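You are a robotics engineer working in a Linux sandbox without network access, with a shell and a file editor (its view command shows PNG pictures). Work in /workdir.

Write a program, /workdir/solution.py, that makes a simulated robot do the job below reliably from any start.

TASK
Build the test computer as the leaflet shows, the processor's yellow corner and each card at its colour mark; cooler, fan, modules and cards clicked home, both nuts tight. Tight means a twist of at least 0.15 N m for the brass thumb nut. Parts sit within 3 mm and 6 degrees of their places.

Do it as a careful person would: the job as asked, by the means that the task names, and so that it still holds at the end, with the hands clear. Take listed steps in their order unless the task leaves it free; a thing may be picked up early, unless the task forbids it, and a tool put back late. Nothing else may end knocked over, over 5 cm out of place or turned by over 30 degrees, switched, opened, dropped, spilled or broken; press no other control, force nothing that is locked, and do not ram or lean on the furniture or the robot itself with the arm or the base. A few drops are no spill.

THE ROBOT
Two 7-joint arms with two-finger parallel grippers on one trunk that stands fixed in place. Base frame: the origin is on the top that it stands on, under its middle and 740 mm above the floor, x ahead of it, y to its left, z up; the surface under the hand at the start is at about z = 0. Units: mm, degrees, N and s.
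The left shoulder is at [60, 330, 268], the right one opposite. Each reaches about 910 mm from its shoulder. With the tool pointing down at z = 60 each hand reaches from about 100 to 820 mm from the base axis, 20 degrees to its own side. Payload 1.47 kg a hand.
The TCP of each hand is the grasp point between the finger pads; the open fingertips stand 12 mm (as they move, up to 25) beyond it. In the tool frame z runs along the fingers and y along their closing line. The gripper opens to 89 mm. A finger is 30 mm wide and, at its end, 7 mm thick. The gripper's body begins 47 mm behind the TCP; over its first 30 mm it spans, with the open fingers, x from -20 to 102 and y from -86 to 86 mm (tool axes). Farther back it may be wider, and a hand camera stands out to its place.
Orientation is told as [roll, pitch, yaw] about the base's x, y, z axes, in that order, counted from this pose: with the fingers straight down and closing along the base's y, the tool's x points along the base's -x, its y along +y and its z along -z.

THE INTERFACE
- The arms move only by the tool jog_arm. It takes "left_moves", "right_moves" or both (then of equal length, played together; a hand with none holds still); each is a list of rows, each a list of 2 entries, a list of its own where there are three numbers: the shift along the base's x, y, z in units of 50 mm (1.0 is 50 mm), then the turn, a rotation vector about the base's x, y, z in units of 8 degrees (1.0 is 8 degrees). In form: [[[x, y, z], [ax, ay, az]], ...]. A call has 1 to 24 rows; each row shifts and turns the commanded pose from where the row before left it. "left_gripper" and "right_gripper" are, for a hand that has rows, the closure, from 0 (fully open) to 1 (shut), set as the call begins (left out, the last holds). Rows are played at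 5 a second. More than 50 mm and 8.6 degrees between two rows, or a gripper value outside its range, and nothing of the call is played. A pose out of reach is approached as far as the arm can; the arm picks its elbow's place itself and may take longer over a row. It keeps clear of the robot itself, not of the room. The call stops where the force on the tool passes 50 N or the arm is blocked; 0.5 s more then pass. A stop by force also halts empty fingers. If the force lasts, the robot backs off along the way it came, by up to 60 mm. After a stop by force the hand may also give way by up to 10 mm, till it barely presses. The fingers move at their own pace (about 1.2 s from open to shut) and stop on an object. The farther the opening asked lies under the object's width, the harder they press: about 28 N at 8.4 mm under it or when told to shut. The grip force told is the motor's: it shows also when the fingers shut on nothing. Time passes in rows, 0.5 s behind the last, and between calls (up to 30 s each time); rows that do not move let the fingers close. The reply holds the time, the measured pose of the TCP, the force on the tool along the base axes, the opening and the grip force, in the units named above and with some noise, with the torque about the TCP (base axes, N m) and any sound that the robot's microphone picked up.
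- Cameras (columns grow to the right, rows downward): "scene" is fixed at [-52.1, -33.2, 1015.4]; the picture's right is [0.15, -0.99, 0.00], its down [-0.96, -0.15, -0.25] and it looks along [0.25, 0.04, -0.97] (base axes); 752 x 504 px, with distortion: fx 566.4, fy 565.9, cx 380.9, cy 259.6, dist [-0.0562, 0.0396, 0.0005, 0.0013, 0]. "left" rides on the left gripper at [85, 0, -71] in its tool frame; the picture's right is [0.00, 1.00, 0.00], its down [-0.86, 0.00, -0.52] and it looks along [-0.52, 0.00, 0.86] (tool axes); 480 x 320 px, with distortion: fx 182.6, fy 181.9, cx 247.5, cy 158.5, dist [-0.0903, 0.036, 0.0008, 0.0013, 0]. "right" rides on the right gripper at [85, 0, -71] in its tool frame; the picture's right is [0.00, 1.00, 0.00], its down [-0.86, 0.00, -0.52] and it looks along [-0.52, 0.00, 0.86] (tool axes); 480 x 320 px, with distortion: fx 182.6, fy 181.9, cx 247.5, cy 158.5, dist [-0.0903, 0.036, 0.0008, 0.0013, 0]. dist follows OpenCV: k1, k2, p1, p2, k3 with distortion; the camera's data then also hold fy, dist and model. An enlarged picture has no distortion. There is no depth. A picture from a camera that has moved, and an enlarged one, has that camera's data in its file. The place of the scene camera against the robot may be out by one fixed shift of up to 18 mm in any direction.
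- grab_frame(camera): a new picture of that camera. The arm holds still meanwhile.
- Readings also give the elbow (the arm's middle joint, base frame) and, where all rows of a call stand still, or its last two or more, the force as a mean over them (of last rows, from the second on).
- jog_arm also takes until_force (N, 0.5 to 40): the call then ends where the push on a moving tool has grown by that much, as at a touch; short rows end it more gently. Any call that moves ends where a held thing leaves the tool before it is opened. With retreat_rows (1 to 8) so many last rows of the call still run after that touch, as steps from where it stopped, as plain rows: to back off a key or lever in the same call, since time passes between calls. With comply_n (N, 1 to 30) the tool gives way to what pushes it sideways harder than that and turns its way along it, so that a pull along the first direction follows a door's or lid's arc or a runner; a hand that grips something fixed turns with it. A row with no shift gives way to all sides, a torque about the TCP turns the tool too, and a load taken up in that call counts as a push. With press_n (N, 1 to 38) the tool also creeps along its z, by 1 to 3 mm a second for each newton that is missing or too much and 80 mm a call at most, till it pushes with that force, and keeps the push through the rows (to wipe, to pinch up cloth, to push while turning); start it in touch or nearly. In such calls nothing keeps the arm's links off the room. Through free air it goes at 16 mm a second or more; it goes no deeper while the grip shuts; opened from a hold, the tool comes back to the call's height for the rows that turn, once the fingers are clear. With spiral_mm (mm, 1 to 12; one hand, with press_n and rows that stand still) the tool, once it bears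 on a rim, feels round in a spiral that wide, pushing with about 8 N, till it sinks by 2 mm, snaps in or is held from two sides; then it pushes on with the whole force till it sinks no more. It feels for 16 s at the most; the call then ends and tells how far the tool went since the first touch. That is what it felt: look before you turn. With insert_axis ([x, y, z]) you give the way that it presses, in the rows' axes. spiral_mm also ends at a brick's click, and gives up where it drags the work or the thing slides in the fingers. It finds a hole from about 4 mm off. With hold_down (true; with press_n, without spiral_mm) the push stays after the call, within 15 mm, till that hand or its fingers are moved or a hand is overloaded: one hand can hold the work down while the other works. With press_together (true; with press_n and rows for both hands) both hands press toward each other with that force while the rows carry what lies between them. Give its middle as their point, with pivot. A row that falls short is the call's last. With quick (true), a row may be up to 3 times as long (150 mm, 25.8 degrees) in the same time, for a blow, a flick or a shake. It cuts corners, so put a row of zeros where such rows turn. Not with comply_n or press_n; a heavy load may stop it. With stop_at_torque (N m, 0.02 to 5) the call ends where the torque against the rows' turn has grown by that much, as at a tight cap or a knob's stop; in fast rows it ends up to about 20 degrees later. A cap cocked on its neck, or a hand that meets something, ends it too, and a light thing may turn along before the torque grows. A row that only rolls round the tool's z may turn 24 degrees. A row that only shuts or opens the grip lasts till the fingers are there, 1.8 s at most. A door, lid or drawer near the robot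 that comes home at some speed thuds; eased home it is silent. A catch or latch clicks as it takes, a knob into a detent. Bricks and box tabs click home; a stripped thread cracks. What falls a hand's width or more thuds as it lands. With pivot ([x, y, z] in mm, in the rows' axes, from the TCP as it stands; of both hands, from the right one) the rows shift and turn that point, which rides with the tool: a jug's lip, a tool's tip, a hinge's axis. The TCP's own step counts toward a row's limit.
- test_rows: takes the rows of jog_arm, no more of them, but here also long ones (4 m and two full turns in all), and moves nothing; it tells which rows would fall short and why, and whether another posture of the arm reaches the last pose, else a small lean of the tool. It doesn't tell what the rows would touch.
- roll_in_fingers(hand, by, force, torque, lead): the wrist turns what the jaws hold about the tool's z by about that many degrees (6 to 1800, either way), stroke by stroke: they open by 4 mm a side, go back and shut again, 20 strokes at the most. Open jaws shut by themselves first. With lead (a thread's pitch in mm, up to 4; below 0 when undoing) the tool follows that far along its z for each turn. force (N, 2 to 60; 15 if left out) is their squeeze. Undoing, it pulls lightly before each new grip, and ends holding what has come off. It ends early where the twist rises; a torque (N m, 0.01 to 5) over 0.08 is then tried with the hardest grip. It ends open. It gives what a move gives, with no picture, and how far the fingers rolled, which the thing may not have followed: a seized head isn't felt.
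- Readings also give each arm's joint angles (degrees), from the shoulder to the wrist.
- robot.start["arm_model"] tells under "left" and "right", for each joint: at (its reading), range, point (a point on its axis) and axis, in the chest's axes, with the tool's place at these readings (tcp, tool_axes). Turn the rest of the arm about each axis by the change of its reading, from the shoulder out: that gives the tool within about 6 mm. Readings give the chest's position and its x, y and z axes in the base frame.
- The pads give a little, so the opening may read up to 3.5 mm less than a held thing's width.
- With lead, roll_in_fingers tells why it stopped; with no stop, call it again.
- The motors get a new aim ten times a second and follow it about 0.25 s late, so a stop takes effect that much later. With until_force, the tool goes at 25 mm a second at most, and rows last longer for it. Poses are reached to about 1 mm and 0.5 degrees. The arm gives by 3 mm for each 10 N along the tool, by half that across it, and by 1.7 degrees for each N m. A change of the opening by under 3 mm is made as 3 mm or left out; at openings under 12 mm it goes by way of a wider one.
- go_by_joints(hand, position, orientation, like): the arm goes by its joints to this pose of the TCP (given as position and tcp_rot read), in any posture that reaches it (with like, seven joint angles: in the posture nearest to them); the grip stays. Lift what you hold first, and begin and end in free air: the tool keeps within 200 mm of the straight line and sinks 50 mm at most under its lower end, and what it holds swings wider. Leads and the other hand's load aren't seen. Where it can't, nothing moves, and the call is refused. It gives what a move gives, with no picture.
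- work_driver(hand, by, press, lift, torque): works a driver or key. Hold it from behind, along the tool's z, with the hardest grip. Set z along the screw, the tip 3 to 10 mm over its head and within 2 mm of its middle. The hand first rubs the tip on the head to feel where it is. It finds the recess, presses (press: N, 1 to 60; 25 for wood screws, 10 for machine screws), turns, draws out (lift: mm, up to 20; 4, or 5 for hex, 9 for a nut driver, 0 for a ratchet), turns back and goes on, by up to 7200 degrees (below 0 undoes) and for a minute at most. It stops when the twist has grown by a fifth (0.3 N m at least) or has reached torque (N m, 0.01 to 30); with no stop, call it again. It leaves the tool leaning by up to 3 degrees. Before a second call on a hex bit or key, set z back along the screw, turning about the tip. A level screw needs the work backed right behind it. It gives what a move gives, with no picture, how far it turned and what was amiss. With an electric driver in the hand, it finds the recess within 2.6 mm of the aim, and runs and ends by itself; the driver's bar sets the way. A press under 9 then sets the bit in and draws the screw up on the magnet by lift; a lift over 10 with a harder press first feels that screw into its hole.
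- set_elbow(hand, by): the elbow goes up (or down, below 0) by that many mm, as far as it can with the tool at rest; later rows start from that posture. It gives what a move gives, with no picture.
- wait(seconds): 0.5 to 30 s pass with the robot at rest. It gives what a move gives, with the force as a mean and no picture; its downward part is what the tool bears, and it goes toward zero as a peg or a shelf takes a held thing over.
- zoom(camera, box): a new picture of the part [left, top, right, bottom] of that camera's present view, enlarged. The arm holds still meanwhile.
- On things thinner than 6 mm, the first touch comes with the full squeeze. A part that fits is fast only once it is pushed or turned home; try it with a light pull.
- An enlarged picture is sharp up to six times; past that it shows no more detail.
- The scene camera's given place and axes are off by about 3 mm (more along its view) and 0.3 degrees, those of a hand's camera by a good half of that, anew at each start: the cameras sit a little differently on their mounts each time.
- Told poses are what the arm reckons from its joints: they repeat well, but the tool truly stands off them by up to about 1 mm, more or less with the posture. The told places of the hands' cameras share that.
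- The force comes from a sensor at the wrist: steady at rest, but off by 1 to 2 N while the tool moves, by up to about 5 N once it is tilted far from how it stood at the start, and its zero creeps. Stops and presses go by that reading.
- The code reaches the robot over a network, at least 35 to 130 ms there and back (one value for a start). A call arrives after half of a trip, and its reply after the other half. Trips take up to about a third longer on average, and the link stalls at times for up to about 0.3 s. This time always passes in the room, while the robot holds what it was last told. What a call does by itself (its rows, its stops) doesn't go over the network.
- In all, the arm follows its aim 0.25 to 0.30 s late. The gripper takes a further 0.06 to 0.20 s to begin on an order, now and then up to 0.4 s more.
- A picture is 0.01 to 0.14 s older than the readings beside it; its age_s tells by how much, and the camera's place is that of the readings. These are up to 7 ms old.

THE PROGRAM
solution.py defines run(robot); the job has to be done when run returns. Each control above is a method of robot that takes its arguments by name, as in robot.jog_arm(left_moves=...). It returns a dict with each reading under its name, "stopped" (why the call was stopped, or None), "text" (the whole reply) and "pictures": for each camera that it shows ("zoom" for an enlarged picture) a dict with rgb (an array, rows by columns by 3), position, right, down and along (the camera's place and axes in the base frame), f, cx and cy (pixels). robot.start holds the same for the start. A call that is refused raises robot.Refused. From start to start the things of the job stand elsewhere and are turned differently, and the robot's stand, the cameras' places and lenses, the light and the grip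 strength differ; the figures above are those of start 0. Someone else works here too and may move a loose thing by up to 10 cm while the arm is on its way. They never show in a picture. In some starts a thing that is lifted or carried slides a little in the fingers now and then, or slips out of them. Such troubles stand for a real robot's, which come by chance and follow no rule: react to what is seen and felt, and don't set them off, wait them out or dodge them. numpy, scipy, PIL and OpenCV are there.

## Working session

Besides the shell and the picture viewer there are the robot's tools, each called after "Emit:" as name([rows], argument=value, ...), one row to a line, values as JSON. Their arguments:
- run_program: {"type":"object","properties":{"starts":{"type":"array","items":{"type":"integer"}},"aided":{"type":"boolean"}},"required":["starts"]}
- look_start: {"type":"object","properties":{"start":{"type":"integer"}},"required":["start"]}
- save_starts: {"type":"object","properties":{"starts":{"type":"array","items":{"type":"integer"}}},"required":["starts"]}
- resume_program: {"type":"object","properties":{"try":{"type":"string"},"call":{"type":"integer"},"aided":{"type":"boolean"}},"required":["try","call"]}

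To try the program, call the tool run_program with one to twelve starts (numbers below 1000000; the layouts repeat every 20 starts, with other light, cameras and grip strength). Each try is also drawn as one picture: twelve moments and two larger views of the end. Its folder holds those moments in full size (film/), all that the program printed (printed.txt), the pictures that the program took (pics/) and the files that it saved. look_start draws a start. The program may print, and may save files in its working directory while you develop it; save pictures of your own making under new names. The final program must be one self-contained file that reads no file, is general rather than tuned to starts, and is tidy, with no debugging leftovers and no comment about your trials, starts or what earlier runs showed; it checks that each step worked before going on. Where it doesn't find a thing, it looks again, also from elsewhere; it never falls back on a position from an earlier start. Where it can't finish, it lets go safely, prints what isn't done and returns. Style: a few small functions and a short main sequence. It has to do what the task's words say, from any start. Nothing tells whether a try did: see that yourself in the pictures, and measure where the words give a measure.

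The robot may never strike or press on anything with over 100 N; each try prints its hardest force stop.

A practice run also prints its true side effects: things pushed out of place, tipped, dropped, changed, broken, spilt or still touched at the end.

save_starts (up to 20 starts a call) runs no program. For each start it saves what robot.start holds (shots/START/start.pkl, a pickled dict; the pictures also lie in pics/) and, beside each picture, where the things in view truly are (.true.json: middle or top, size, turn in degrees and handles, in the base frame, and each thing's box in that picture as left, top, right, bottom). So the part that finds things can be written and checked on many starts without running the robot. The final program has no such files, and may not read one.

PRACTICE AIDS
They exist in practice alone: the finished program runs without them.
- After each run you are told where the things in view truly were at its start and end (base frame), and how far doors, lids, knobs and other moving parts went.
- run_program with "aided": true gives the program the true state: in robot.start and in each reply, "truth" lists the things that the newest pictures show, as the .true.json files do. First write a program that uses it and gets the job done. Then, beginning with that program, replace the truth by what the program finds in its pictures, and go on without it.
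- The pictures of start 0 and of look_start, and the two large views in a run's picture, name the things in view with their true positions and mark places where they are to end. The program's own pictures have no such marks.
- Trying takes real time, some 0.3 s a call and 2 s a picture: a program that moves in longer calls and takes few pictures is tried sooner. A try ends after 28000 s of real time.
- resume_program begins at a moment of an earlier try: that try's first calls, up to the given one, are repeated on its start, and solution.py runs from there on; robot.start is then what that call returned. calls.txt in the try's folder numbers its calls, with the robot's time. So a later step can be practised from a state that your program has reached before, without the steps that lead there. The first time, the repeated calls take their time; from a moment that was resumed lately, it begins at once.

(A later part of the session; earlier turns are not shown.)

Emit:
run_program(starts=[306,313,315,316,321,322], aided=true)

```text
start 306: the program ran to its end; ended at 1424 s after 724 calls; force stops 0; side effects: none; picture: runs/069_start306/film.png
truly, at the start (base frame, mm): test computer chassis middle [206.0, 74.0, 59.0], turned -89.0 degrees; processor middle [279.0, -158.0, 22.0], turned -92.0 degrees; clamp bar middle [313.0, 276.0, 23.0], turned -3.0 degrees; processor cooler middle [350.0, -176.0, 35.0], turned -92.0 degrees; cooler fan middle [276.0, -230.0, 20.0], turned -92.0 degrees; regulator module middle [342.0, -286.0, 33.0], turned -92.0 degrees; memory module middle [222.0, -181.0, 28.0], turned -92.0 degrees; memory module middle [190.0, -180.0, 28.0], turned -92.0 degrees; video card middle [322.0, 413.0, 52.0], turned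 -93.0 degrees; sound card middle [319.0, 368.0, 52.0], turned -93.0 degrees; modem card middle [317.0, 323.0, 52.0], turned -93.0 degrees; brass thumb nut middle [196.0, -287.0, 18.0], turned 88.0 degrees; brass thumb nut middle [252.0, -289.0, 18.0], turned 88.0 degrees; computer leaflet middle [572.0, 55.0, 133.0], turned -93.0 degrees; chip holder middle [286.0, -218.0, 14.0], turned -92.0 degrees; card holder middle [321.0, 346.0, 14.0], turned -93.0 degrees
truly, at the end (base frame, mm): test computer chassis middle [205.0, 75.0, 59.0], turned -89.0 degrees; processor middle [232.0, 19.0, 26.0], turned -89.0 degrees; clamp bar middle [295.0, 126.0, 102.0], turned -88.0 degrees; processor cooler middle [232.0, 19.0, 42.0], turned -88.0 degrees; cooler fan middle [232.0, 19.0, 65.0], turned -88.0 degrees; regulator module middle [234.0, -43.0, 39.0], turned -89.0 degrees; memory module middle [145.0, 3.0, 32.0], turned -89.0 degrees; memory module middle [121.0, 2.0, 32.0], turned -89.0 degrees; video card middle [230.0, 164.0, 60.0], turned -89.0 degrees; sound card middle [231.0, 123.0, 59.0], turned -89.0 degrees; modem card middle [232.0, 83.0, 59.0], turned -89.0 degrees; brass thumb nut middle [297.0, 53.0, 113.0], turned 83.0 degrees; brass thumb nut middle [293.0, 197.0, 113.0], turned 10.0 degrees
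 #716 1415s jog l  p[271.7, 52.3, 168.3] r[-0.1, 0.2, 89.8] F[0.0, -0.3, 0.5] g88.4/0  
  fit#151 CHASSIS 0.97 [ 0.19 -0.12  0.02 -0.    0.    0.06]
  fit#152 NUT 0.80 [-0.07 -0.33  0.27 -0.24  0.08 -0.03]
  * check [ 0.35 -0.77  0.27] 0.25 149.97
  #720 1419s jog r {'gripper': 0.76} p[344.9, -349.9, 500.0] r[0.0, 0.1, 180.0] F[0.0, -0.4, -0.1] g21.8/0  
  #722 1421s go_ r  p[344.9, -349.9, 500.0] r[0.0, 0.1, 180.0] F[0.0, -0.4, -0.2] g21.8/0 [14, -27, -11, 96, -5, 111, 3] 
  #723 1422s go_ l  p[341.7, 131.8, 372.8] r[-3.6, 2.6, 128.8] F[-0.1, -0.2, 0.1] g88.4/0 [45, -28, -6, 120, -6, 84, -11] 
  #724 1424s go_ l  p[344.8, 350.4, 500.0] r[-0.1, 0.2, -179.9] F[-0.1, -0.3, 0.3] g88.8/0 [55, -36, -30, 95, -19, 115, 21] 
RESULT built real 946 cpu 100 zoo 142/62 go_ 95/96 jog 485/629 wai 2/1                                                                                                                                                                                                                                                                                                                                                                                                                                                                                                                                                                                                                                                                                                                                                                                                                                                                                                                                                                                                                                                                                                                                                                                                                                                                                                                                                                                                                                                                                                                                                                                                                                                                   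                                                                                                  .

start 313: the program ran to its end; ended at 1807 s after 943 calls; force stops 0; side effects: none; picture: runs/069_start313/film.png
truly, at the start (base frame, mm): test computer chassis middle [245.0, 77.0, 59.0], turned -26.0 degrees; processor middle [268.0, -151.0, 22.0], turned -100.0 degrees; clamp bar middle [303.0, 290.0, 23.0], turned -9.0 degrees; processor cooler middle [336.0, -178.0, 35.0], turned -100.0 degrees; cooler fan middle [256.0, -222.0, 20.0], turned -100.0 degrees; regulator module middle [314.0, -286.0, 33.0], turned -100.0 degrees; memory module middle [209.0, -166.0, 28.0], turned -100.0 degrees; memory module middle [178.0, -161.0, 28.0], turned -100.0 degrees; video card middle [324.0, 426.0, 52.0], turned -99.0 degrees; sound card middle [317.0, 381.0, 52.0], turned -99.0 degrees; modem card middle [310.0, 337.0, 52.0], turned -99.0 degrees; brass thumb nut middle [224.0, -277.0, 18.0], turned 80.0 degrees; computer leaflet middle [564.0, 64.0, 133.0], turned -93.0 degrees; chip holder middle [268.0, -212.0, 14.0], turned -100.0 degrees; card holder middle [316.0, 359.0, 14.0], turned -99.0 degrees
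truly, at the end (base frame, mm): test computer chassis middle [244.0, 77.0, 59.0], turned -26.0 degrees; processor middle [305.0, 75.0, 26.0], turned -26.0 degrees; clamp bar middle [241.0, 179.0, 102.0], turned -26.0 degrees; processor cooler middle [305.0, 75.0, 42.0], turned -26.0 degrees; cooler fan middle [305.0, 75.0, 65.0], turned -26.0 degrees; regulator module middle [361.0, 48.0, 39.0], turned -26.0 degrees; memory module middle [280.0, -10.0, 33.0], turned -26.0 degrees; memory module middle [270.0, -31.0, 32.0], turned 154.0 degrees; video card middle [175.0, 139.0, 59.0], turned -26.0 degrees; sound card middle [212.0, 122.0, 59.0], turned -26.0 degrees; modem card middle [249.0, 104.0, 59.0], turned -26.0 degrees; brass thumb nut middle [304.0, 148.0, 113.0], turned -144.0 degrees; brass thumb nut middle [175.0, 210.0, 113.0], turned 57.0 degrees
 -0.    0.07]
  fit#222 NUT 0.80 [-0.29 -0.    0.14  0.36  0.1   0.03]
  * check [0.95 0.26 0.14] 0.38 -179.96
  #937 1800s jog r {'gripper': 0.3} p[345.0, -350.2, 499.9] r[-0.2, -0.1, 179.9] F[0.0, -0.3, -0.1] g62.1/0  
  #939 1802s go_ r  p[345.0, -350.2, 499.9] r[-0.2, -0.1, 179.9] F[-0.2, -0.2, -0.3] g62.1/0 [15, -27, -11, 96, -5, 111, 3] 
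  #940 1804s go_ l  p[250.3, 212.0, 378.0] r[15.3, -9.0, -134.9] F[-0.6, -0.8, -0.4] g88.8/0 [23, -59, -4, 139, 11, 89, 68] 
  #941 1805s go_ l  p[288.3, 276.7, 451.2] r[11.0, -1.6, -161.5] F[-0.5, -0.6, -0.3] g88.8/0 [38, -47, -17, 117, -3, 102, 44] 
  #942 1807s go_ l  p[345.2, 349.9, 500.2] r[0.1, -0.2, 179.8] F[-0.6, -0.6, -0.1] g88.8/0 [55, -35, -31, 94, -19, 116, 21] 
RESULT built real 1275 cpu 179 zoo 222/95 go_ 130/133 jog 576/788 wai 14/7                                                                                                                                                                                                                                                                                                                                                                                                                                                                                                                                                                                                                                                                                                                                                                                                                                                                                                                                                                                                                                                                                                                                                                                                                                                                                                                                                                                                                                                                                                                                                                                                                                                                                                                                                                     .

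start 315: the program ran to its end; ended at 568 s after 324 calls; force stops 0; side effects: none; picture: runs/069_start315/film.png
truly, at the start (base frame, mm): test computer chassis middle [306.0, 13.0, 59.0], turned -88.0 degrees; processor middle [324.0, -209.0, 22.0], turned -90.0 degrees; clamp bar middle [336.0, 232.0, 23.0], turned 6.0 degrees; processor cooler middle [396.0, -223.0, 35.0], turned -90.0 degrees; cooler fan middle [325.0, -281.0, 20.0], turned -90.0 degrees; regulator module middle [393.0, -333.0, 33.0], turned -90.0 degrees; memory module middle [269.0, -235.0, 28.0], turned -90.0 degrees; memory module middle [237.0, -235.0, 28.0], turned -90.0 degrees; video card middle [321.0, 368.0, 52.0], turned -84.0 degrees; sound card middle [326.0, 323.0, 52.0], turned -84.0 degrees; modem card middle [331.0, 278.0, 52.0], turned -84.0 degrees; brass thumb nut middle [247.0, -342.0, 18.0], turned 90.0 degrees; brass thumb nut middle [292.0, -342.0, 18.0], turned -57.0 degrees; computer leaflet middle [615.0, -26.0, 133.0], turned -89.0 degrees; chip holder middle [334.0, -269.0, 14.0], turned -90.0 degrees; card holder middle [331.0, 302.0, 14.0], turned -84.0 degrees
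truly, at the end (base frame, mm): test computer chassis middle [306.0, 13.0, 59.0], turned -88.0 degrees; processor middle [333.0, -42.0, 26.0], turned -88.0 degrees; clamp bar middle [336.0, 232.0, 23.0], turned 6.0 degrees; processor cooler middle [333.0, -42.0, 42.0], turned -88.0 degrees; cooler fan middle [333.0, -42.0, 65.0], turned -88.0 degrees; regulator module middle [335.0, -104.0, 39.0], turned -88.0 degrees; memory module middle [247.0, -59.0, 32.0], turned -88.0 degrees; memory module middle [223.0, -59.0, 33.0], turned 92.0 degrees; video card middle [321.0, 368.0, 52.0], turned -84.0 degrees; sound card middle [326.0, 323.0, 52.0], turned -84.0 degrees; modem card middle [331.0, 278.0, 52.0], turned -84.0 degrees; brass thumb nut middle [252.0, -340.0, 18.0], turned 90.0 degrees; brass thumb nut middle [297.0, -341.0, 18.0], turned -58.0 degrees
gripper': 0.87} p[222.9, -58.6, 50.5] r[-0.2, 0.6, 92.0] F[0.4, 0.4, -1.0] g11.9/0  
  #317 558s jog l  p[222.9, -58.1, 70.6] r[-0.2, 0.7, 92.0] F[0.1, 0.5, -0.7] g11.9/0  
  #318 560s jog l  p[222.3, -58.5, 167.7] r[-0.3, 0.9, 92.0] F[0.2, 0.5, -0.8] g11.9/0  
  #321 564s jog l {'gripper': 0.75} p[222.7, -58.3, 168.4] r[-0.3, 0.8, 92.0] F[0.2, 0.5, -0.7] g21.9/0  
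  #322 565s go_ r  p[345.1, -350.3, 499.7] r[0.1, -0.2, 179.9] F[0.7, 0.3, -0.5] g79.7/0 [14, -27, -10, 96, -5, 111, 3] 
  #323 567s go_ l  p[351.9, 79.3, 374.0] r[-4.8, 2.9, 132.1] F[0.1, 0.3, -0.4] g21.9/0 [58, -21, -12, 114, -9, 83, 0] 
  #324 568s go_ l  p[345.1, 350.2, 500.1] r[0.2, 0.0, 179.9] F[0.0, 0.6, -0.7] g21.9/0 [55, -35, -30, 95, -19, 115, 21] 
RESULT built real 431 cpu 91 zoo 97/42 go_ 54/53 jog 169/175 wai 4/2                                                                                                                                                                                                                                                                                                                                                                                                                                                                                                                                                                                                                                                                                                                                                                                                                                                                                                                                                                                                                                                                                                                                                                                                                                                                                                                                                                                                                                                                                                                                                                                                                                                                                                                                                                     .

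start 316: the program ran to its end; ended at 531 s after 323 calls; force stops 0; side effects: none; picture: runs/069_start316/film.png
truly, at the start (base frame, mm): test computer chassis middle [331.0, 23.0, 59.0], turned 24.0 degrees; processor middle [325.0, -195.0, 22.0], turned -90.0 degrees; clamp bar middle [335.0, 242.0, 23.0], turned 12.0 degrees; processor cooler middle [397.0, -210.0, 35.0], turned -90.0 degrees; cooler fan middle [325.0, -267.0, 20.0], turned -90.0 degrees; regulator module middle [393.0, -320.0, 33.0], turned -90.0 degrees; memory module middle [270.0, -220.0, 28.0], turned -90.0 degrees; memory module middle [238.0, -220.0, 28.0], turned -90.0 degrees; video card middle [307.0, 376.0, 52.0], turned -78.0 degrees; sound card middle [317.0, 332.0, 52.0], turned -78.0 degrees; modem card middle [326.0, 288.0, 52.0], turned -78.0 degrees; brass thumb nut middle [372.0, -359.0, 11.0], turned -11.0 degrees; brass thumb nut middle [303.0, -327.0, 18.0], turned 90.0 degrees; chip holder middle [335.0, -255.0, 14.0], turned -90.0 degrees; computer leaflet middle [619.0, 54.0, 133.0], turned -91.0 degrees; card holder middle [324.0, 311.0, 14.0], turned -78.0 degrees
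truly, at the end (base frame, mm): test computer chassis middle [331.0, 23.0, 59.0], turned 24.0 degrees; processor middle [372.0, 68.0, 26.0], turned 24.0 degrees; clamp bar middle [335.0, 242.0, 23.0], turned 12.0 degrees; processor cooler middle [372.0, 68.0, 42.0], turned 24.0 degrees; cooler fan middle [372.0, 68.0, 65.0], turned 24.0 degrees; regulator module middle [428.0, 94.0, 39.0], turned 24.0 degrees; memory module middle [420.0, -5.0, 32.0], turned 24.0 degrees; memory module middle [241.0, -219.0, 27.0], turned -90.0 degrees; video card middle [307.0, 376.0, 52.0], turned -78.0 degrees; sound card middle [317.0, 332.0, 52.0], turned -78.0 degrees; modem card middle [326.0, 288.0, 52.0], turned -78.0 degrees; brass thumb nut middle [372.0, -358.0, 10.0], turned -12.0 degrees; brass thumb nut middle [305.0, -325.0, 18.0], turned 90.0 degrees
er': 0.87} p[418.9, -5.6, 52.7] r[-0.2, -8.5, 24.0] F[0.3, -0.1, 0.4] g11.9/0  
  #316 519s jog r  p[418.6, -5.7, 72.7] r[-0.2, -8.5, 24.0] F[0.6, -0.2, 0.3] g11.9/0  
  #317 521s jog r  p[418.6, -5.9, 169.8] r[-0.2, -8.5, 24.0] F[0.3, -0.1, 0.2] g11.9/0  
  #319 524s jog r {'gripper': 0.75} p[418.7, -5.9, 169.7] r[-0.2, -8.5, 24.0] F[0.3, -0.3, 0.2] g22.1/0  
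  #321 527s go_ r  p[465.6, -179.2, 335.9] r[4.6, -12.1, -80.2] F[0.5, -0.3, 0.4] g22.1/0 [-2, -12, 27, 112, -8, 77, -75] 
  #322 530s go_ r  p[344.7, -350.4, 500.0] r[-0.1, -0.1, 179.9] F[0.7, 0.0, 0.1] g22.1/0 [15, -27, -11, 96, -5, 111, 3] 
  #323 531s go_ l  p[345.2, 349.9, 499.8] r[0.2, -0.1, 179.9] F[-0.3, 0.3, 0.5] g88.8/0 [54, -35, -30, 95, -18, 115, 21] 
RESULT built real 408 cpu 78 zoo 91/39 go_ 48/48 jog 180/181 wai 4/1                                                                                                                                                                                                                                                                                                                                                                                                                                                                                                                                                                                                                                                                                                                                                                                                                                                                                                                                                                                                                                                                                                                                                                                                                                                                                                                                                                                                                                                                                                                                                                                                                                                                                                                                                                     .

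start 321: the program ran to its end; ended at 1231 s after 666 calls; force stops 0; side effects: none; picture: runs/069_start321/film.png
truly, at the start (base frame, mm): test computer chassis middle [226.0, 115.0, 59.0], turned 2.0 degrees; processor middle [275.0, -145.0, 22.0], turned -90.0 degrees; clamp bar middle [241.0, 287.0, 23.0], turned -11.0 degrees; processor cooler middle [347.0, -160.0, 35.0], turned -90.0 degrees; cooler fan middle [266.0, -64.0, 6.0], turned -158.0 degrees; regulator module middle [343.0, -270.0, 33.0], turned -90.0 degrees; memory module middle [220.0, -170.0, 28.0], turned -90.0 degrees; memory module middle [188.0, -170.0, 28.0], turned -90.0 degrees; video card middle [267.0, 422.0, 52.0], turned -101.0 degrees; sound card middle [259.0, 377.0, 52.0], turned -101.0 degrees; modem card middle [250.0, 333.0, 52.0], turned -101.0 degrees; brass thumb nut middle [302.0, -312.0, 10.0], turned 16.0 degrees; brass thumb nut middle [253.0, -277.0, 18.0], turned 90.0 degrees; computer leaflet middle [566.0, 62.0, 133.0], turned -87.0 degrees; chip holder middle [285.0, -205.0, 14.0], turned -90.0 degrees; card holder middle [257.0, 355.0, 14.0], turned -101.0 degrees
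truly, at the end (base frame, mm): test computer chassis middle [225.0, 116.0, 59.0], turned 2.0 degrees; processor middle [280.0, 143.0, 26.0], turned 2.0 degrees; clamp bar middle [174.0, 205.0, 102.0], turned 2.0 degrees; processor cooler middle [280.0, 143.0, 42.0], turned 2.0 degrees; cooler fan middle [280.0, 143.0, 65.0], turned 92.0 degrees; regulator module middle [342.0, 146.0, 40.0], turned 2.0 degrees; memory module middle [297.0, 57.0, 33.0], turned 2.0 degrees; memory module middle [298.0, 33.0, 32.0], turned 2.0 degrees; video card middle [135.0, 140.0, 59.0], turned 2.0 degrees; sound card middle [176.0, 141.0, 60.0], turned 2.0 degrees; modem card middle [216.0, 143.0, 59.0], turned 2.0 degrees; brass thumb nut middle [102.0, 202.0, 113.0], turned -78.0 degrees; brass thumb nut middle [254.0, -277.0, 18.0], turned 90.0 degrees
IS 0.96 [ 0.11  0.03 -0.67  0.01  0.   -0.  ]
  fit#159 CHIP_HOLDER 0.91 [-0.66  0.72 -1.36 -0.    0.   -0.03]
  fit#160 CARD_HOLDER 0.98 [-0.82  0.17 -3.23  0.   -0.   -0.01]
  fit#161 NUT 0.81 [-0.24  0.34 -0.01  0.    0.   -0.04]
  * surveyed s656 []
  #657 1227s go_ r  p[393.2, -31.8, 362.0] r[9.4, 1.4, -150.0] F[0.3, 0.7, -0.2] g88.8/0 [34, -5, 12, 101, -8, 86, 17] 
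  REFUSED go_by_joints it found no way there; nothing moved
nut: it found no way there; nothing moved
  #660 1230s go_ r  p[345.6, -350.8, 500.9] r[-0.3, 0.4, -179.9] F[0.1, 0.4, 0.6] g88.8/0 [15, -27, -12, 96, -5, 111, 3] 
  #661 1231s go_ l  p[344.8, 349.7, 499.8] r[-0.1, 0.0, 179.9] F[0.9, 0.1, -0.3] g88.8/0 [40, -31, -24, 95, -13, 113, 14] 
RESULT [10, 11] real 887 cpu 184 zoo 160/67 go_ 107/107 jog 382/451 wai 12/4                                                                                                                                                                                                                                                                                                                                                                                                                                                                                                                                                                                                                                                                                                                                                                                                                                                                                                                                                                                                                                                                                                                                                                                                                                                                                                                                                                                                                                                                                                                                                                                                                                                                                                                                                                     .

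start 322: the program ran to its end; ended at 1695 s after 847 calls; force stops 0; side effects: none; picture: runs/069_start322/film.png
truly, at the start (base frame, mm): test computer chassis middle [333.0, 66.0, 59.0], turned -179.0 degrees; processor middle [324.0, -219.0, 22.0], turned -91.0 degrees; clamp bar middle [347.0, 232.0, 23.0], turned -10.0 degrees; processor cooler middle [312.0, -102.0, 23.0], turned -22.0 degrees; cooler fan middle [323.0, -291.0, 20.0], turned -91.0 degrees; regulator module middle [390.0, -345.0, 33.0], turned -91.0 degrees; memory module middle [268.0, -243.0, 28.0], turned -91.0 degrees; memory module middle [236.0, -243.0, 28.0], turned -91.0 degrees; video card middle [371.0, 366.0, 52.0], turned -100.0 degrees; sound card middle [363.0, 322.0, 52.0], turned -100.0 degrees; modem card middle [355.0, 278.0, 52.0], turned -100.0 degrees; brass thumb nut middle [244.0, -350.0, 18.0], turned 89.0 degrees; brass thumb nut middle [300.0, -351.0, 18.0], turned 89.0 degrees; computer leaflet middle [629.0, -109.0, 133.0], turned -88.0 degrees; chip holder middle [333.0, -279.0, 14.0], turned -91.0 degrees; card holder middle [362.0, 300.0, 14.0], turned -100.0 degrees
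truly, at the end (base frame, mm): test computer chassis middle [332.0, 68.0, 59.0], turned -179.0 degrees; clamp bar middle [383.0, -22.0, 102.0], turned 2.0 degrees; processor cooler middle [277.0, 41.0, 42.0], turned -179.0 degrees; cooler fan middle [277.0, 41.0, 65.0], turned 1.0 degrees; regulator module middle [215.0, 40.0, 39.0], turned -179.0 degrees; memory module middle [261.0, 128.0, 33.0], turned -179.0 degrees; memory module middle [261.0, 152.0, 32.0], turned 1.0 degrees; video card middle [422.0, 42.0, 60.0], turned -179.0 degrees; sound card middle [381.0, 42.0, 59.0], turned -179.0 degrees; modem card middle [340.0, 41.0, 59.0], turned -179.0 degrees; brass thumb nut middle [454.0, -21.0, 113.0], turned 106.0 degrees; brass thumb nut middle [310.0, -23.0, 113.0], turned -70.0 degrees
 -0.4] g88.9/0  
  #837 1684s jog r  p[309.9, -48.5, 168.2] r[0.0, 0.0, -2.8] F[-0.8, 0.2, -0.3] g88.9/0  
  #840 1686s jog r  p[312.2, 1.2, 168.1] r[0.0, 0.1, -2.8] F[-0.7, 0.3, -0.3] g88.9/0  
  fit#195 CHASSIS 0.92 [-0.15 -0.19 -0.02 -0.    0.   -0.03]
  fit#196 NUT 0.85 [ 0.13 -0.16 -0.41  0.16  0.26  0.06]
  * check [-0.66 -0.68 -0.41] 0.31 0.06
  #845 1691s go_ r  p[409.5, -149.4, 346.1] r[1.6, -1.8, -90.0] F[-0.7, 0.1, -0.3] g88.9/0 [24, -17, 4, 115, -1, 81, -62] 
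  #846 1693s go_ r  p[345.1, -350.2, 500.6] r[-0.2, 0.1, -179.8] F[-0.5, 0.2, -0.4] g88.9/0 [15, -27, -11, 96, -5, 111, 3] 
  #847 1694s go_ l  p[345.5, 350.1, 500.3] r[-0.2, 0.1, 179.8] F[-0.1, 0.0, -0.1] g88.9/0 [55, -35, -30, 95, -19, 115, 21] 
RESULT built real 1200 cpu 232 zoo 199/87 go_ 118/115 jog 522/685 wai 8/3                                                                                                                                                                                                                                                                                                                                                                                                                                                                                                                                                                                                                                                                                                                                                                                                                                                                                                                                                                                                                                                                                                                                                                                                                                                                                                                                                                                                                                                                                                                                                                                                                                                                                                                                                                     .
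```

```bash
cd /workdir; cp v/sol_066.py solution.py; for s in 306 313 315 316 321 322; do echo "--- $s"; grep -v "^  #\|^  fit#\|^  rec#\|^  \* \(touch\|pull\|T \|seat\|check\|press\|tilt\)" runs/069_start$s/printed.txt | cut -c1-150 | tr '\n' ';' | sed 's/;==/\n==/g'; echo; done
```

```text
--- 306
== - start call 0;  * surveyed s27 []
== 0 processor call 27;  * pick right tilt 0.0 tool tilt 0.0 mid [-0.    0.   18.72]
== 1 cooler call 68;  * pick right tilt 0.01 tool tilt 0.01 mid [-0.    0.   11.51]
== 2 fan call 108;  * pick right tilt 0.0 tool tilt 10.0 mid [-0.39  0.   20.61]
== 3 regulator call 153;  * pick right tilt 0.15 tool tilt 0.0 mid [ 0.    4.2  32.59]
== 4 memory module call 199;  * pick left tilt 0.36 tool tilt 0.0 mid [-0.    0.   18.23]
== 5 memory module call 235;  * pick right tilt 0.38 tool tilt 40.0 mid [-1.19  0.   26.15]
== 6 card call 273;  * pick left tilt 1.88 tool tilt 0.0 mid [-6.15 -6.7  40.34]
== 7 card call 319;  * pick left tilt 3.01 tool tilt 0.0 mid [-6.15 -6.7  40.34]
== 8 card call 358;  * pick left tilt 3.21 tool tilt 10.0 mid [-9.18 -6.7  41.25]
== 9 clamp bar call 398;  * pick left tilt 0.0 tool tilt 0.0 mid [-0.    0.   22.16]
== 10 nut call 452;  * pick left tilt 0.0 tool tilt 0.0 mid [-0.    0.   18.62]
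== 11 nut call 582;  * pick left tilt 0.0 tool tilt 0.0 mid [-0.    0.   18.62];RESULT built real 946 cpu 100 zoo 142/62 go_ 95/96 jog 485/629 wai 2/1                                                                                ;
--- 313
== - start call 0;  * surveyed s26 []
== 0 processor call 26;  * pick right tilt 0.0 tool tilt 0.0 mid [-0.    0.   18.72]
== 1 cooler call 64;  * pick right tilt 0.01 tool tilt 0.01 mid [-0.    0.   11.51]
== 2 fan call 109;  * pick right tilt 0.0 tool tilt 10.0 mid [-0.39  0.   20.61];fan: the right hand was held up;  * surveyed s224 []
== 3 regulator call 257;  * pick right tilt 1.48 tool tilt 0.0 mid [ 0.   -4.2  32.59];regulator: it is not where it was;  * surveyed s289 [];  * pick right tilt 0.46 tool tilt 0.0 mid [ 0.    4.2  32.59]
== 4 memory module call 325;  * pick right tilt 0.27 tool tilt 10.0 mid [-0.74  0.   20.55]
== 5 memory module call 365;  * pick right tilt 1.51 tool tilt 10.0 mid [-0.74  0.   20.55]
== 6 card call 403;  * pick left tilt 2.02 tool tilt 0.0 mid [-6.15 -6.7  40.34];card: it slipped out;  * surveyed s437 []
== 7 card call 437;  * pick left tilt 1.95 tool tilt 0.0 mid [-6.15 -6.7  40.34]
== 8 card call 474;  * pick left tilt 3.15 tool tilt 10.0 mid [-2.93 -6.7  43.39];card: the left hand met something;  * surveyed s523 []
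== 6 card call 548;  * pick left tilt 0.0 tool tilt 0.0 mid [-6.15 -6.7  40.34]
== 9 clamp bar call 593;  * pick left tilt 0.0 tool tilt 10.0 mid [ 0.13  0.   24.43]
== 10 nut call 637;nut: the left hand was held up;  * surveyed s661 []
== 11 nut call 661;  * pick left tilt 0.0 tool tilt 0.0 mid [-0.    0.   18.62]
== 10 nut call 788;  * pick left tilt 0.0 tool tilt 0.0 mid [-0.   -0.   18.62];  REFUSED go_by_joints it found no way there; nothing moved;nut: it found no way there; nothing moved;  * surveyed s826 [];RESULT built real 1275 cpu 179 zoo 222/95 go_ 130/133 jog 576/788 wai 14/7                                                                            ;
--- 315
== - start call 0;  * surveyed s27 []
== 0 processor call 27;  * pick right tilt 0.0 tool tilt 0.0 mid [-0.    0.   18.72]
== 1 cooler call 64;  * pick right tilt 0.0 tool tilt 0.0 mid [-0.    0.   11.51]
== 2 fan call 100;  * pick right tilt 0.0 tool tilt 0.0 mid [-0.    0.   18.32]
== 3 regulator call 140;  * pick right tilt 1.48 tool tilt 0.0 mid [ 0.    4.2  32.59];regulator: the right hand met something;  * surveyed s177 [];  * pick right tilt 106.31 tool tilt 0.0 mid [ 1.18  0.03 23.49];  * edge [ 0.17 -0.39  0.85] [-0.8  0.   1.4];  * pick left tilt 44.91 tool tilt 52.11 mid [ 7.25 -4.2  37.14]
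== 4 memory module call 240;  * pick left tilt 4.73 tool tilt 0.0 mid [-0.    0.   18.23]
== 5 memory module call 277;  * pick left tilt 3.05 tool tilt 0.0 mid [-0.    0.   18.23];RESULT built real 431 cpu 91 zoo 97/42 go_ 54/53 jog 169/175 wai 4/2                                                                                  ;
--- 316
== - start call 0;  * surveyed s27 []
== 0 processor call 27;  * pick right tilt 0.0 tool tilt 0.0 mid [-0.    0.   18.72]
== 1 cooler call 73;  * pick right tilt 0.0 tool tilt 0.0 mid [-0.    0.   11.51]
== 2 fan call 117;  * pick right tilt 0.0 tool tilt 0.0 mid [-0.    0.   18.32]
== 3 regulator call 162;  * pick right tilt 0.94 tool tilt 0.0 mid [ 0.    4.2  32.59];regulator: it slipped out;  * surveyed s200 [];  * pick right tilt 0.0 tool tilt 0.0 mid [ 0.    4.2  32.59]
== 4 memory module call 249;  * pick right tilt 4.49 tool tilt 10.0 mid [-0.74  0.   20.55];RESULT built real 408 cpu 78 zoo 91/39 go_ 48/48 jog 180/181 wai 4/1                                                                                  ;
--- 321
== - start call 0;  * surveyed s31 []
== 0 processor call 31;  * pick right tilt 0.01 tool tilt 0.01 mid [-0.    0.   18.72]
== 1 cooler call 75;  * pick right tilt 0.01 tool tilt 0.01 mid [-0.    0.   11.51]
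== 2 fan call 113;  * pick left tilt 0.0 tool tilt 0.0 mid [-0.    0.   18.32]
== 3 regulator call 157;  * pick right tilt 0.35 tool tilt 0.0 mid [ 0.    4.2  32.59]
== 4 memory module call 194;  * pick right tilt 0.17 tool tilt 10.0 mid [-0.74  0.   20.55]
== 5 memory module call 232;  * pick left tilt 0.03 tool tilt 0.0 mid [-0.    0.   18.23]
== 6 card call 270;  * pick left tilt 2.08 tool tilt 10.0 mid [-9.18 -6.7  41.25]
== 7 card call 309;  * pick left tilt 3.63 tool tilt 0.0 mid [ 6.15  6.7  40.34]
== 8 card call 354;  * pick left tilt 3.32 tool tilt 0.0 mid [-6.15 -6.7  40.34]
== 9 clamp bar call 399;  * pick left tilt 0.01 tool tilt 19.99 mid [-0.49  0.   26.52]
== 10 nut call 442;  * pick right tilt 43.32 tool tilt 21.34 mid [-5.83 -0.   21.47];  * lay [387.83 -40.    30.6 ] tool tilt 20.0 part tilt 1.98 margin 21.25;  * pick right tilt 0.0 tool tilt 0.0 mid [-0.    0.   18.62];nut: the right hand was held up;  REFUSED go_by_joints it found no way there; nothing moved;nut: it found no way there; nothing moved;  * surveyed s621 [];  REFUSED go_by_joints it found no way there; nothing moved;nut: it found no way there; nothing moved;  * surveyed s632 [];  REFUSED go_by_joints it found no way there; nothing moved;nut: it found no way there; nothing moved;  * surveyed s643 [];  REFUSED go_by_joints it found no way there; nothing moved;nut: it found no way there; nothing moved;  * surveyed s656 [];  REFUSED go_by_joints it found no way there; nothing moved;nut: it found no way there; nothing moved;RESULT [10, 11] real 887 cpu 184 zoo 160/67 go_ 107/107 jog 382/451 wai 12/4                                                                          ;
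--- 322
== - start call 0;  * surveyed s32 []
== 0 processor call 32;  * pick right tilt 0.0 tool tilt 0.0 mid [-0.    0.   18.72]
== 1 cooler call 77;  * pick right tilt 0.0 tool tilt 20.0 mid [-2.24  0.   16.35]
== 2 fan call 124;  * pick right tilt 0.0 tool tilt 0.0 mid [-0.    0.   18.32];fan: the right arm was stopped on its way;  * surveyed s164 [];  * pick left tilt 0.0 tool tilt 0.0 mid [-0.    0.   18.32]
== 3 regulator call 210;  * pick right tilt 1.77 tool tilt 0.0 mid [ 0.    4.2  32.59]
== 4 memory module call 248;  * pick left tilt 4.88 tool tilt 0.0 mid [-0.    0.   18.23]
== 5 memory module call 285;  * pick left tilt 0.1 tool tilt 0.0 mid [-0.    0.   18.23]
== 6 card call 323;  * pick left tilt 1.84 tool tilt 0.0 mid [-6.15 -6.7  40.34]
== 7 card call 361;  * pick left tilt 1.65 tool tilt 0.0 mid [-6.15 -6.7  40.34]
== 8 card call 408;  * pick left tilt 3.33 tool tilt 0.0 mid [-6.15 -6.7  40.34]
== 9 clamp bar call 448;  * pick left tilt 0.01 tool tilt 0.01 mid [-0.    0.   22.16];clamp bar: the left hand met something;  * surveyed s479 [];  * pick left tilt 7.09 tool tilt 7.09 mid [-0.    0.   22.16];clamp bar: the left hand met something;  * surveyed s517 [];  * pick left tilt 7.04 tool tilt 7.04 mid [-0.    0.   22.16]
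== 10 nut call 564;  * pick left tilt 0.0 tool tilt 0.0 mid [-0.   -0.   18.62]
== 11 nut call 706;  * pick right tilt 0.0 tool tilt 0.0 mid [-0.   -0.   18.62];RESULT built real 1200 cpu 232 zoo 199/87 go_ 118/115 jog 522/685 wai 8/3                                                                             ;
```

```bash
cd /workdir; f(){ awk -v a=$2 -v b=$3 '/^  #/{n=substr($1,2)+0} n>=a && n<=b' runs/069_start$1/printed.txt | cut -c1-${4:-190}; }; echo 321; f 321 500 521; echo ...; f 321 585 660 | grep -v "fit#"
```

```text
321
  #501 904s jog r  p[100.3, 202.5, 181.7] r[-0.2, -0.1, -118.1] F[0.0, 0.2, -0.4] g23.6/28  
  fit#137 CHASSIS 0.92 [ 0.31  1.21 -0.83  0.01 -0.   -0.15]
  fit#138 NUT 0.72 [-0.35 -0.06  0.77  0.02 -0.11  0.  ]
  fit#139 NUT 0.73 [-1.16 -0.07  1.6   0.02 -1.54 -0.  ]
  fit#140 NUT 0.74 [-1.44 -0.06  1.89  0.01 -2.38 -0.  ]
  fit#141 STUD 0.80 [ 0.47 -0.76  0.01  0.    0.   -0.  ]
  #505 907s jog r  p[101.1, 203.4, 170.0] r[0.1, 0.2, -118.1] F[0.0, 0.4, -0.9] g23.6/28  
  #506 908s jog r {'force': 8} p[101.4, 203.5, 153.8] r[0.2, 0.1, -118.1] F[0.1, 0.3, -0.2] g23.6/28  
  fit#142 CHASSIS 0.72 [ 0.01 -0.04  0.01  0.    0.    0.01]
  fit#143 NUT 0.85 [-0.39  0.    0.39  0.01  0.03  0.  ]
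  fit#144 NUT 0.86 [-0.8  -0.    0.79  0.01 -0.29  0.  ]
  fit#145 NUT 0.85 [-0.85 -0.    0.83  0.01 -0.39  0.  ]
  #508 910s jog r {'force': 6} p[101.4, 204.3, 146.2] r[0.2, 0.1, -118.1] F[0.0, 0.4, -0.5] g23.6/28  
  #509 912s jog r {'force': 4} p[101.8, 204.0, 142.0] r[0.2, 0.1, -118.1] F[0.1, 0.6, -0.8] g23.6/28  stopped in row 5 (right hand): the force on the tool changed by as much as was asked; th
  #510 920s jog r {'n': 10, 'mm': 4} p[101.6, 202.5, 137.7] r[0.4, 1.0, -119.5] F[0.8, -0.4, 0.2] g23.6/28  the right tool went since the first touch: [-0.6, -1.1, -0.4] | stopped in row 4 (
  * touch 9.77 sank to [-1.38  0.54 -5.47]
  #511 924s jog r {'n': 6} p[101.8, 202.3, 137.0] r[0.1, 0.5, 120.7] F[0.4, 1.9, 5.0] g23.6/28  
  #512 926s jog r {'n': 1} p[101.8, 202.3, 137.0] r[0.1, 0.6, 120.7] F[-0.4, 3.5, -0.1] g23.6/28  
  #513 928s jog r  p[101.8, 202.3, 137.0] r[0.1, 0.5, 120.7] F[0.4, 3.4, -3.1] g23.6/28  
  * pull [ 0.4  3.  -2.6]
  #514 930s jog r  p[101.7, 202.1, 137.0] r[0.1, 0.6, 120.7] F[0.6, 5.7, -6.5] g23.6/28  
  * pull [ 0.6  5.3 -6. ]
  #515 931s jog r  p[101.7, 202.1, 137.0] r[0.1, 0.5, 120.7] F[-0.2, 3.7, -0.5] g23.6/28  
  #516 933s jog r {'gripper': 0.62} p[102.1, 201.3, 137.1] r[0.2, 1.0, 120.7] F[-0.1, 0.7, -0.3] g34.4/0  
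  #517 935s jog r  p[101.8, 201.3, 136.8] r[0.2, 1.2, -177.1] F[0.1, 0.3, -0.2] g34.4/0  right hand out of reach, approached as far as the arm can: row 11 (row 11: the arm would meet the oth
  #518 937s jog r {'gripper': 0.64} p[101.9, 201.2, 136.7] r[0.2, 1.2, -177.1] F[-0.1, 0.1, -0.2] g31.2/0  
  #519 940s jog r  p[102.1, 200.9, 136.0] r[1.0, 0.3, 125.5] F[-0.2, 0.4, -0.2] g31.2/0  
  #520 943s jog r  p[102.5, 200.7, 136.6] r[0.1, -0.2, -177.3] F[0.0, 0.3, -0.4] g31.2/0  
  #521 944s jog r {'n': 2, 'gripper': 1.0} p[102.5, 202.3, 136.9] r[-0.1, -0.2, -177.3] F[1.8, 2.1, -0.1] g23.6/28  
...
  #585 1146s jog r  p[101.3, 200.0, 137.6] r[0.2, 0.2, -177.2] F[-0.3, 0.1, -0.2] g32.4/0  
  #586 1148s jog r {'n': 2, 'gripper': 1.0} p[100.9, 202.2, 138.2] r[-0.2, 0.2, -176.7] F[-1.1, 3.0, 1.5] g23.6/28  
  #587 1152s jog r {'n': 1.5, 'torque': 0.22} p[101.6, 202.3, 137.9] r[-0.1, -0.3, 63.0] F[0.2, -0.1, -0.3] g23.6/28  
  * T [-0.03, 0.01, 0.01]
  #588 1153s jog r {'gripper': 0.64} p[101.1, 202.8, 138.6] r[-0.1, -0.3, 62.9] F[-0.1, 0.4, 0.2] g32.4/0  
  #589 1158s jog r  p[101.2, 201.2, 136.5] r[0.1, 0.0, -177.2] F[0.3, 0.4, 0.0] g32.4/0  
  #590 1160s jog r {'n': 2, 'gripper': 1.0} p[101.2, 202.1, 136.8] r[0.0, 0.0, -177.2] F[-0.2, 0.1, 0.5] g23.6/28  
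  #591 1162s jog r {'n': 1.5, 'torque': 0.22} p[101.3, 202.2, 136.8] r[-0.1, 0.0, 151.8] F[0.1, -0.1, 0.2] g22.8/28  stopped in row 6 (right hand): the torque grew by the amount asked; the c
  * T [-0.03, 0.0, -0.13]
  #592 1163s jog r {'gripper': 0.64} p[101.3, 202.1, 136.7] r[-0.1, 0.0, 151.8] F[0.5, 0.0, 0.0] g31.9/0  
  #593 1166s jog r  p[101.6, 201.1, 136.8] r[0.0, 0.0, -176.9] F[0.2, 0.4, -0.1] g31.9/0  
  #594 1168s jog r {'n': 2, 'gripper': 1.0} p[101.5, 202.1, 137.0] r[-0.2, 0.1, -176.9] F[0.1, -0.2, 0.3] g22.8/28  
  #595 1169s jog r {'n': 1.5, 'torque': 0.22} p[101.5, 202.0, 137.0] r[-0.1, 0.0, 177.5] F[0.1, 0.5, 0.5] g22.8/28  stopped in row 3 (right hand): the torque grew by the amount asked; the co
  * T [-0.06, -0.01, -0.19]
  #596 1170s jog r {'gripper': 0.64} p[101.5, 202.0, 136.9] r[-0.1, 0.0, 178.1] F[0.0, -0.1, 0.5] g31.9/0  
  #597 1172s jog r  p[101.7, 202.6, 156.3] r[-0.2, 0.0, 178.1] F[0.0, 0.7, -0.3] g31.9/0  
  #598 1173s jog r  p[101.2, 202.2, 168.2] r[-0.2, 0.0, 178.1] F[0.0, 0.1, -0.2] g31.9/0  
  #599 1174s jog r  p[101.2, 202.2, 168.0] r[-0.1, 0.0, 177.3] F[0.0, 0.0, -0.2] g31.9/0  
  #600 1177s jog r {'gripper': 0.0} p[101.1, 202.2, 168.0] r[-0.1, 0.0, 177.3] F[0.0, 0.0, -0.2] g88.8/0  
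  #601 1178s jog r  p[99.9, 161.9, 168.2] r[-0.2, 0.0, 177.3] F[0.2, 0.2, 0.3] g88.8/0  
  #604 1179s jog r  p[100.5, 196.8, 167.6] r[-0.1, 0.1, 177.4] F[0.0, 0.5, -0.2] g88.8/0  right hand out of reach, approached as far as the arm can: row 2 (row 2: the arm would meet the othe
  #605 1180s jog r  p[100.8, 196.5, 167.5] r[-0.1, 0.0, 177.3] F[0.1, 0.3, 0.0] g88.8/0  right hand out of reach, approached as far as the arm can: row 1 (row 1: the arm would meet the other
  #606 1181s jog r  p[100.8, 196.5, 167.6] r[-0.1, 0.0, 177.3] F[0.3, 0.3, 0.0] g88.8/0  right hand out of reach, approached as far as the arm can: row 1 (row 1: the arm would meet the other
  #607 1182s jog r  p[100.8, 196.5, 167.6] r[-0.1, 0.0, 177.3] F[0.2, 0.2, 0.1] g88.8/0  right hand out of reach, approached as far as the arm can: row 1 (row 1: the arm would meet the other
  #608 1183s jog r  p[100.8, 196.5, 167.6] r[-0.1, 0.0, 177.3] F[0.1, 0.2, -0.1] g88.8/0  right hand out of reach, approached as far as the arm can: row 1 (row 1: the arm would meet the othe
nut: the right hand was held up
  REFUSED go_by_joints it found no way there; nothing moved
nut: it found no way there; nothing moved
  #613 1188s go_ l  p[344.8, 349.6, 500.1] r[-0.1, 0.0, 179.9] F[1.0, 0.7, 0.1] g88.8/0 [40, -31, -24, 95, -13, 113, 14] 
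  #614 1190s go_ r  p[374.1, -12.4, 336.6] r[-3.5, -7.8, -177.6] F[0.0, 0.3, 0.4] g88.8/0 [74, -4, -32, 102, 6, 85, 40] 
  #615 1192s go_ r  p[345.1, -350.4, 500.5] r[-0.2, 0.0, -179.8] F[-0.4, 0.4, 0.6] g88.8/0 [15, -27, -11, 96, -5, 111, 3] 
  * surveyed s621 []
  #622 1197s go_ r  p[386.2, -27.7, 369.4] r[2.1, 1.4, -163.3] F[-0.1, 0.8, -0.1] g88.8/0 [46, -6, -2, 101, -3, 85, 28] 
  REFUSED go_by_joints it found no way there; nothing moved
nut: it found no way there; nothing moved
  #625 1200s go_ l  p[344.8, 349.6, 500.2] r[-0.1, 0.0, 179.9] F[1.1, 0.7, -0.3] g88.8/0 [40, -31, -24, 95, -13, 113, 14] 
  #626 1202s go_ r  p[345.2, -349.0, 499.7] r[-0.1, 0.0, -179.9] F[0.2, 0.4, 0.1] g88.8/0 [15, -27, -11, 96, -5, 111, 3] 
  * surveyed s632 []
  #633 1206s go_ r  p[384.1, -23.5, 365.4] r[0.1, -0.3, -162.9] F[0.5, 0.1, -0.1] g88.8/0 [51, -6, -7, 100, -1, 85, 27] 
  REFUSED go_by_joints it found no way there; nothing moved
nut: it found no way there; nothing moved
  #636 1209s go_ l  p[344.8, 349.6, 500.2] r[-0.1, 0.0, 179.9] F[1.1, 0.9, -0.4] g88.8/0 [40, -31, -24, 95, -13, 113, 14] 
  #637 1211s go_ r  p[345.1, -349.9, 500.6] r[0.0, 0.1, 179.8] F[-0.2, 0.4, 0.2] g88.8/0 [15, -27, -11, 96, -5, 111, 3] 
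  * surveyed s643 []
  #644 1215s go_ r  p[414.3, -152.2, 410.3] r[0.6, -2.3, -162.5] F[0.0, 0.2, -0.4] g88.8/0 [40, -12, -11, 99, -2, 95, 11] 
  #645 1216s go_ r  p[400.6, -210.9, 440.8] r[-3.7, -3.7, -178.8] F[0.1, 0.2, -0.3] g88.8/0 [37, -17, -16, 98, 0, 101, 21] 
  #646 1218s go_ r  p[337.3, 47.8, 323.2] r[-2.0, -2.6, -162.8] F[-0.3, 0.3, 0.1] g88.8/0 [65, -1, -13, 103, 3, 80, 35] 
  REFUSED go_by_joints it found no way there; nothing moved
nut: it found no way there; nothing moved
  #649 1221s go_ l  p[344.7, 349.9, 500.1] r[-0.1, 0.0, 179.9] F[1.0, 0.6, -0.3] g88.8/0 [40, -31, -24, 95, -13, 113, 14] 
  #650 1223s go_ r  p[345.1, -351.9, 501.2] r[0.0, 0.3, 179.8] F[-0.1, 0.2, -0.4] g88.8/0 [15, -27, -11, 96, -6, 111, 3] 
  * surveyed s656 []
  #657 1227s go_ r  p[393.2, -31.8, 362.0] r[9.4, 1.4, -150.0] F[0.3, 0.7, -0.2] g88.8/0 [34, -5, 12, 101, -8, 86, 17] 
  REFUSED go_by_joints it found no way there; nothing moved
nut: it found no way there; nothing moved
  #660 1230s go_ r  p[345.6, -350.8, 500.9] r[-0.3, 0.4, -179.9] F[0.1, 0.4, 0.6] g88.8/0 [15, -27, -12, 96, -5, 111, 3] 
```

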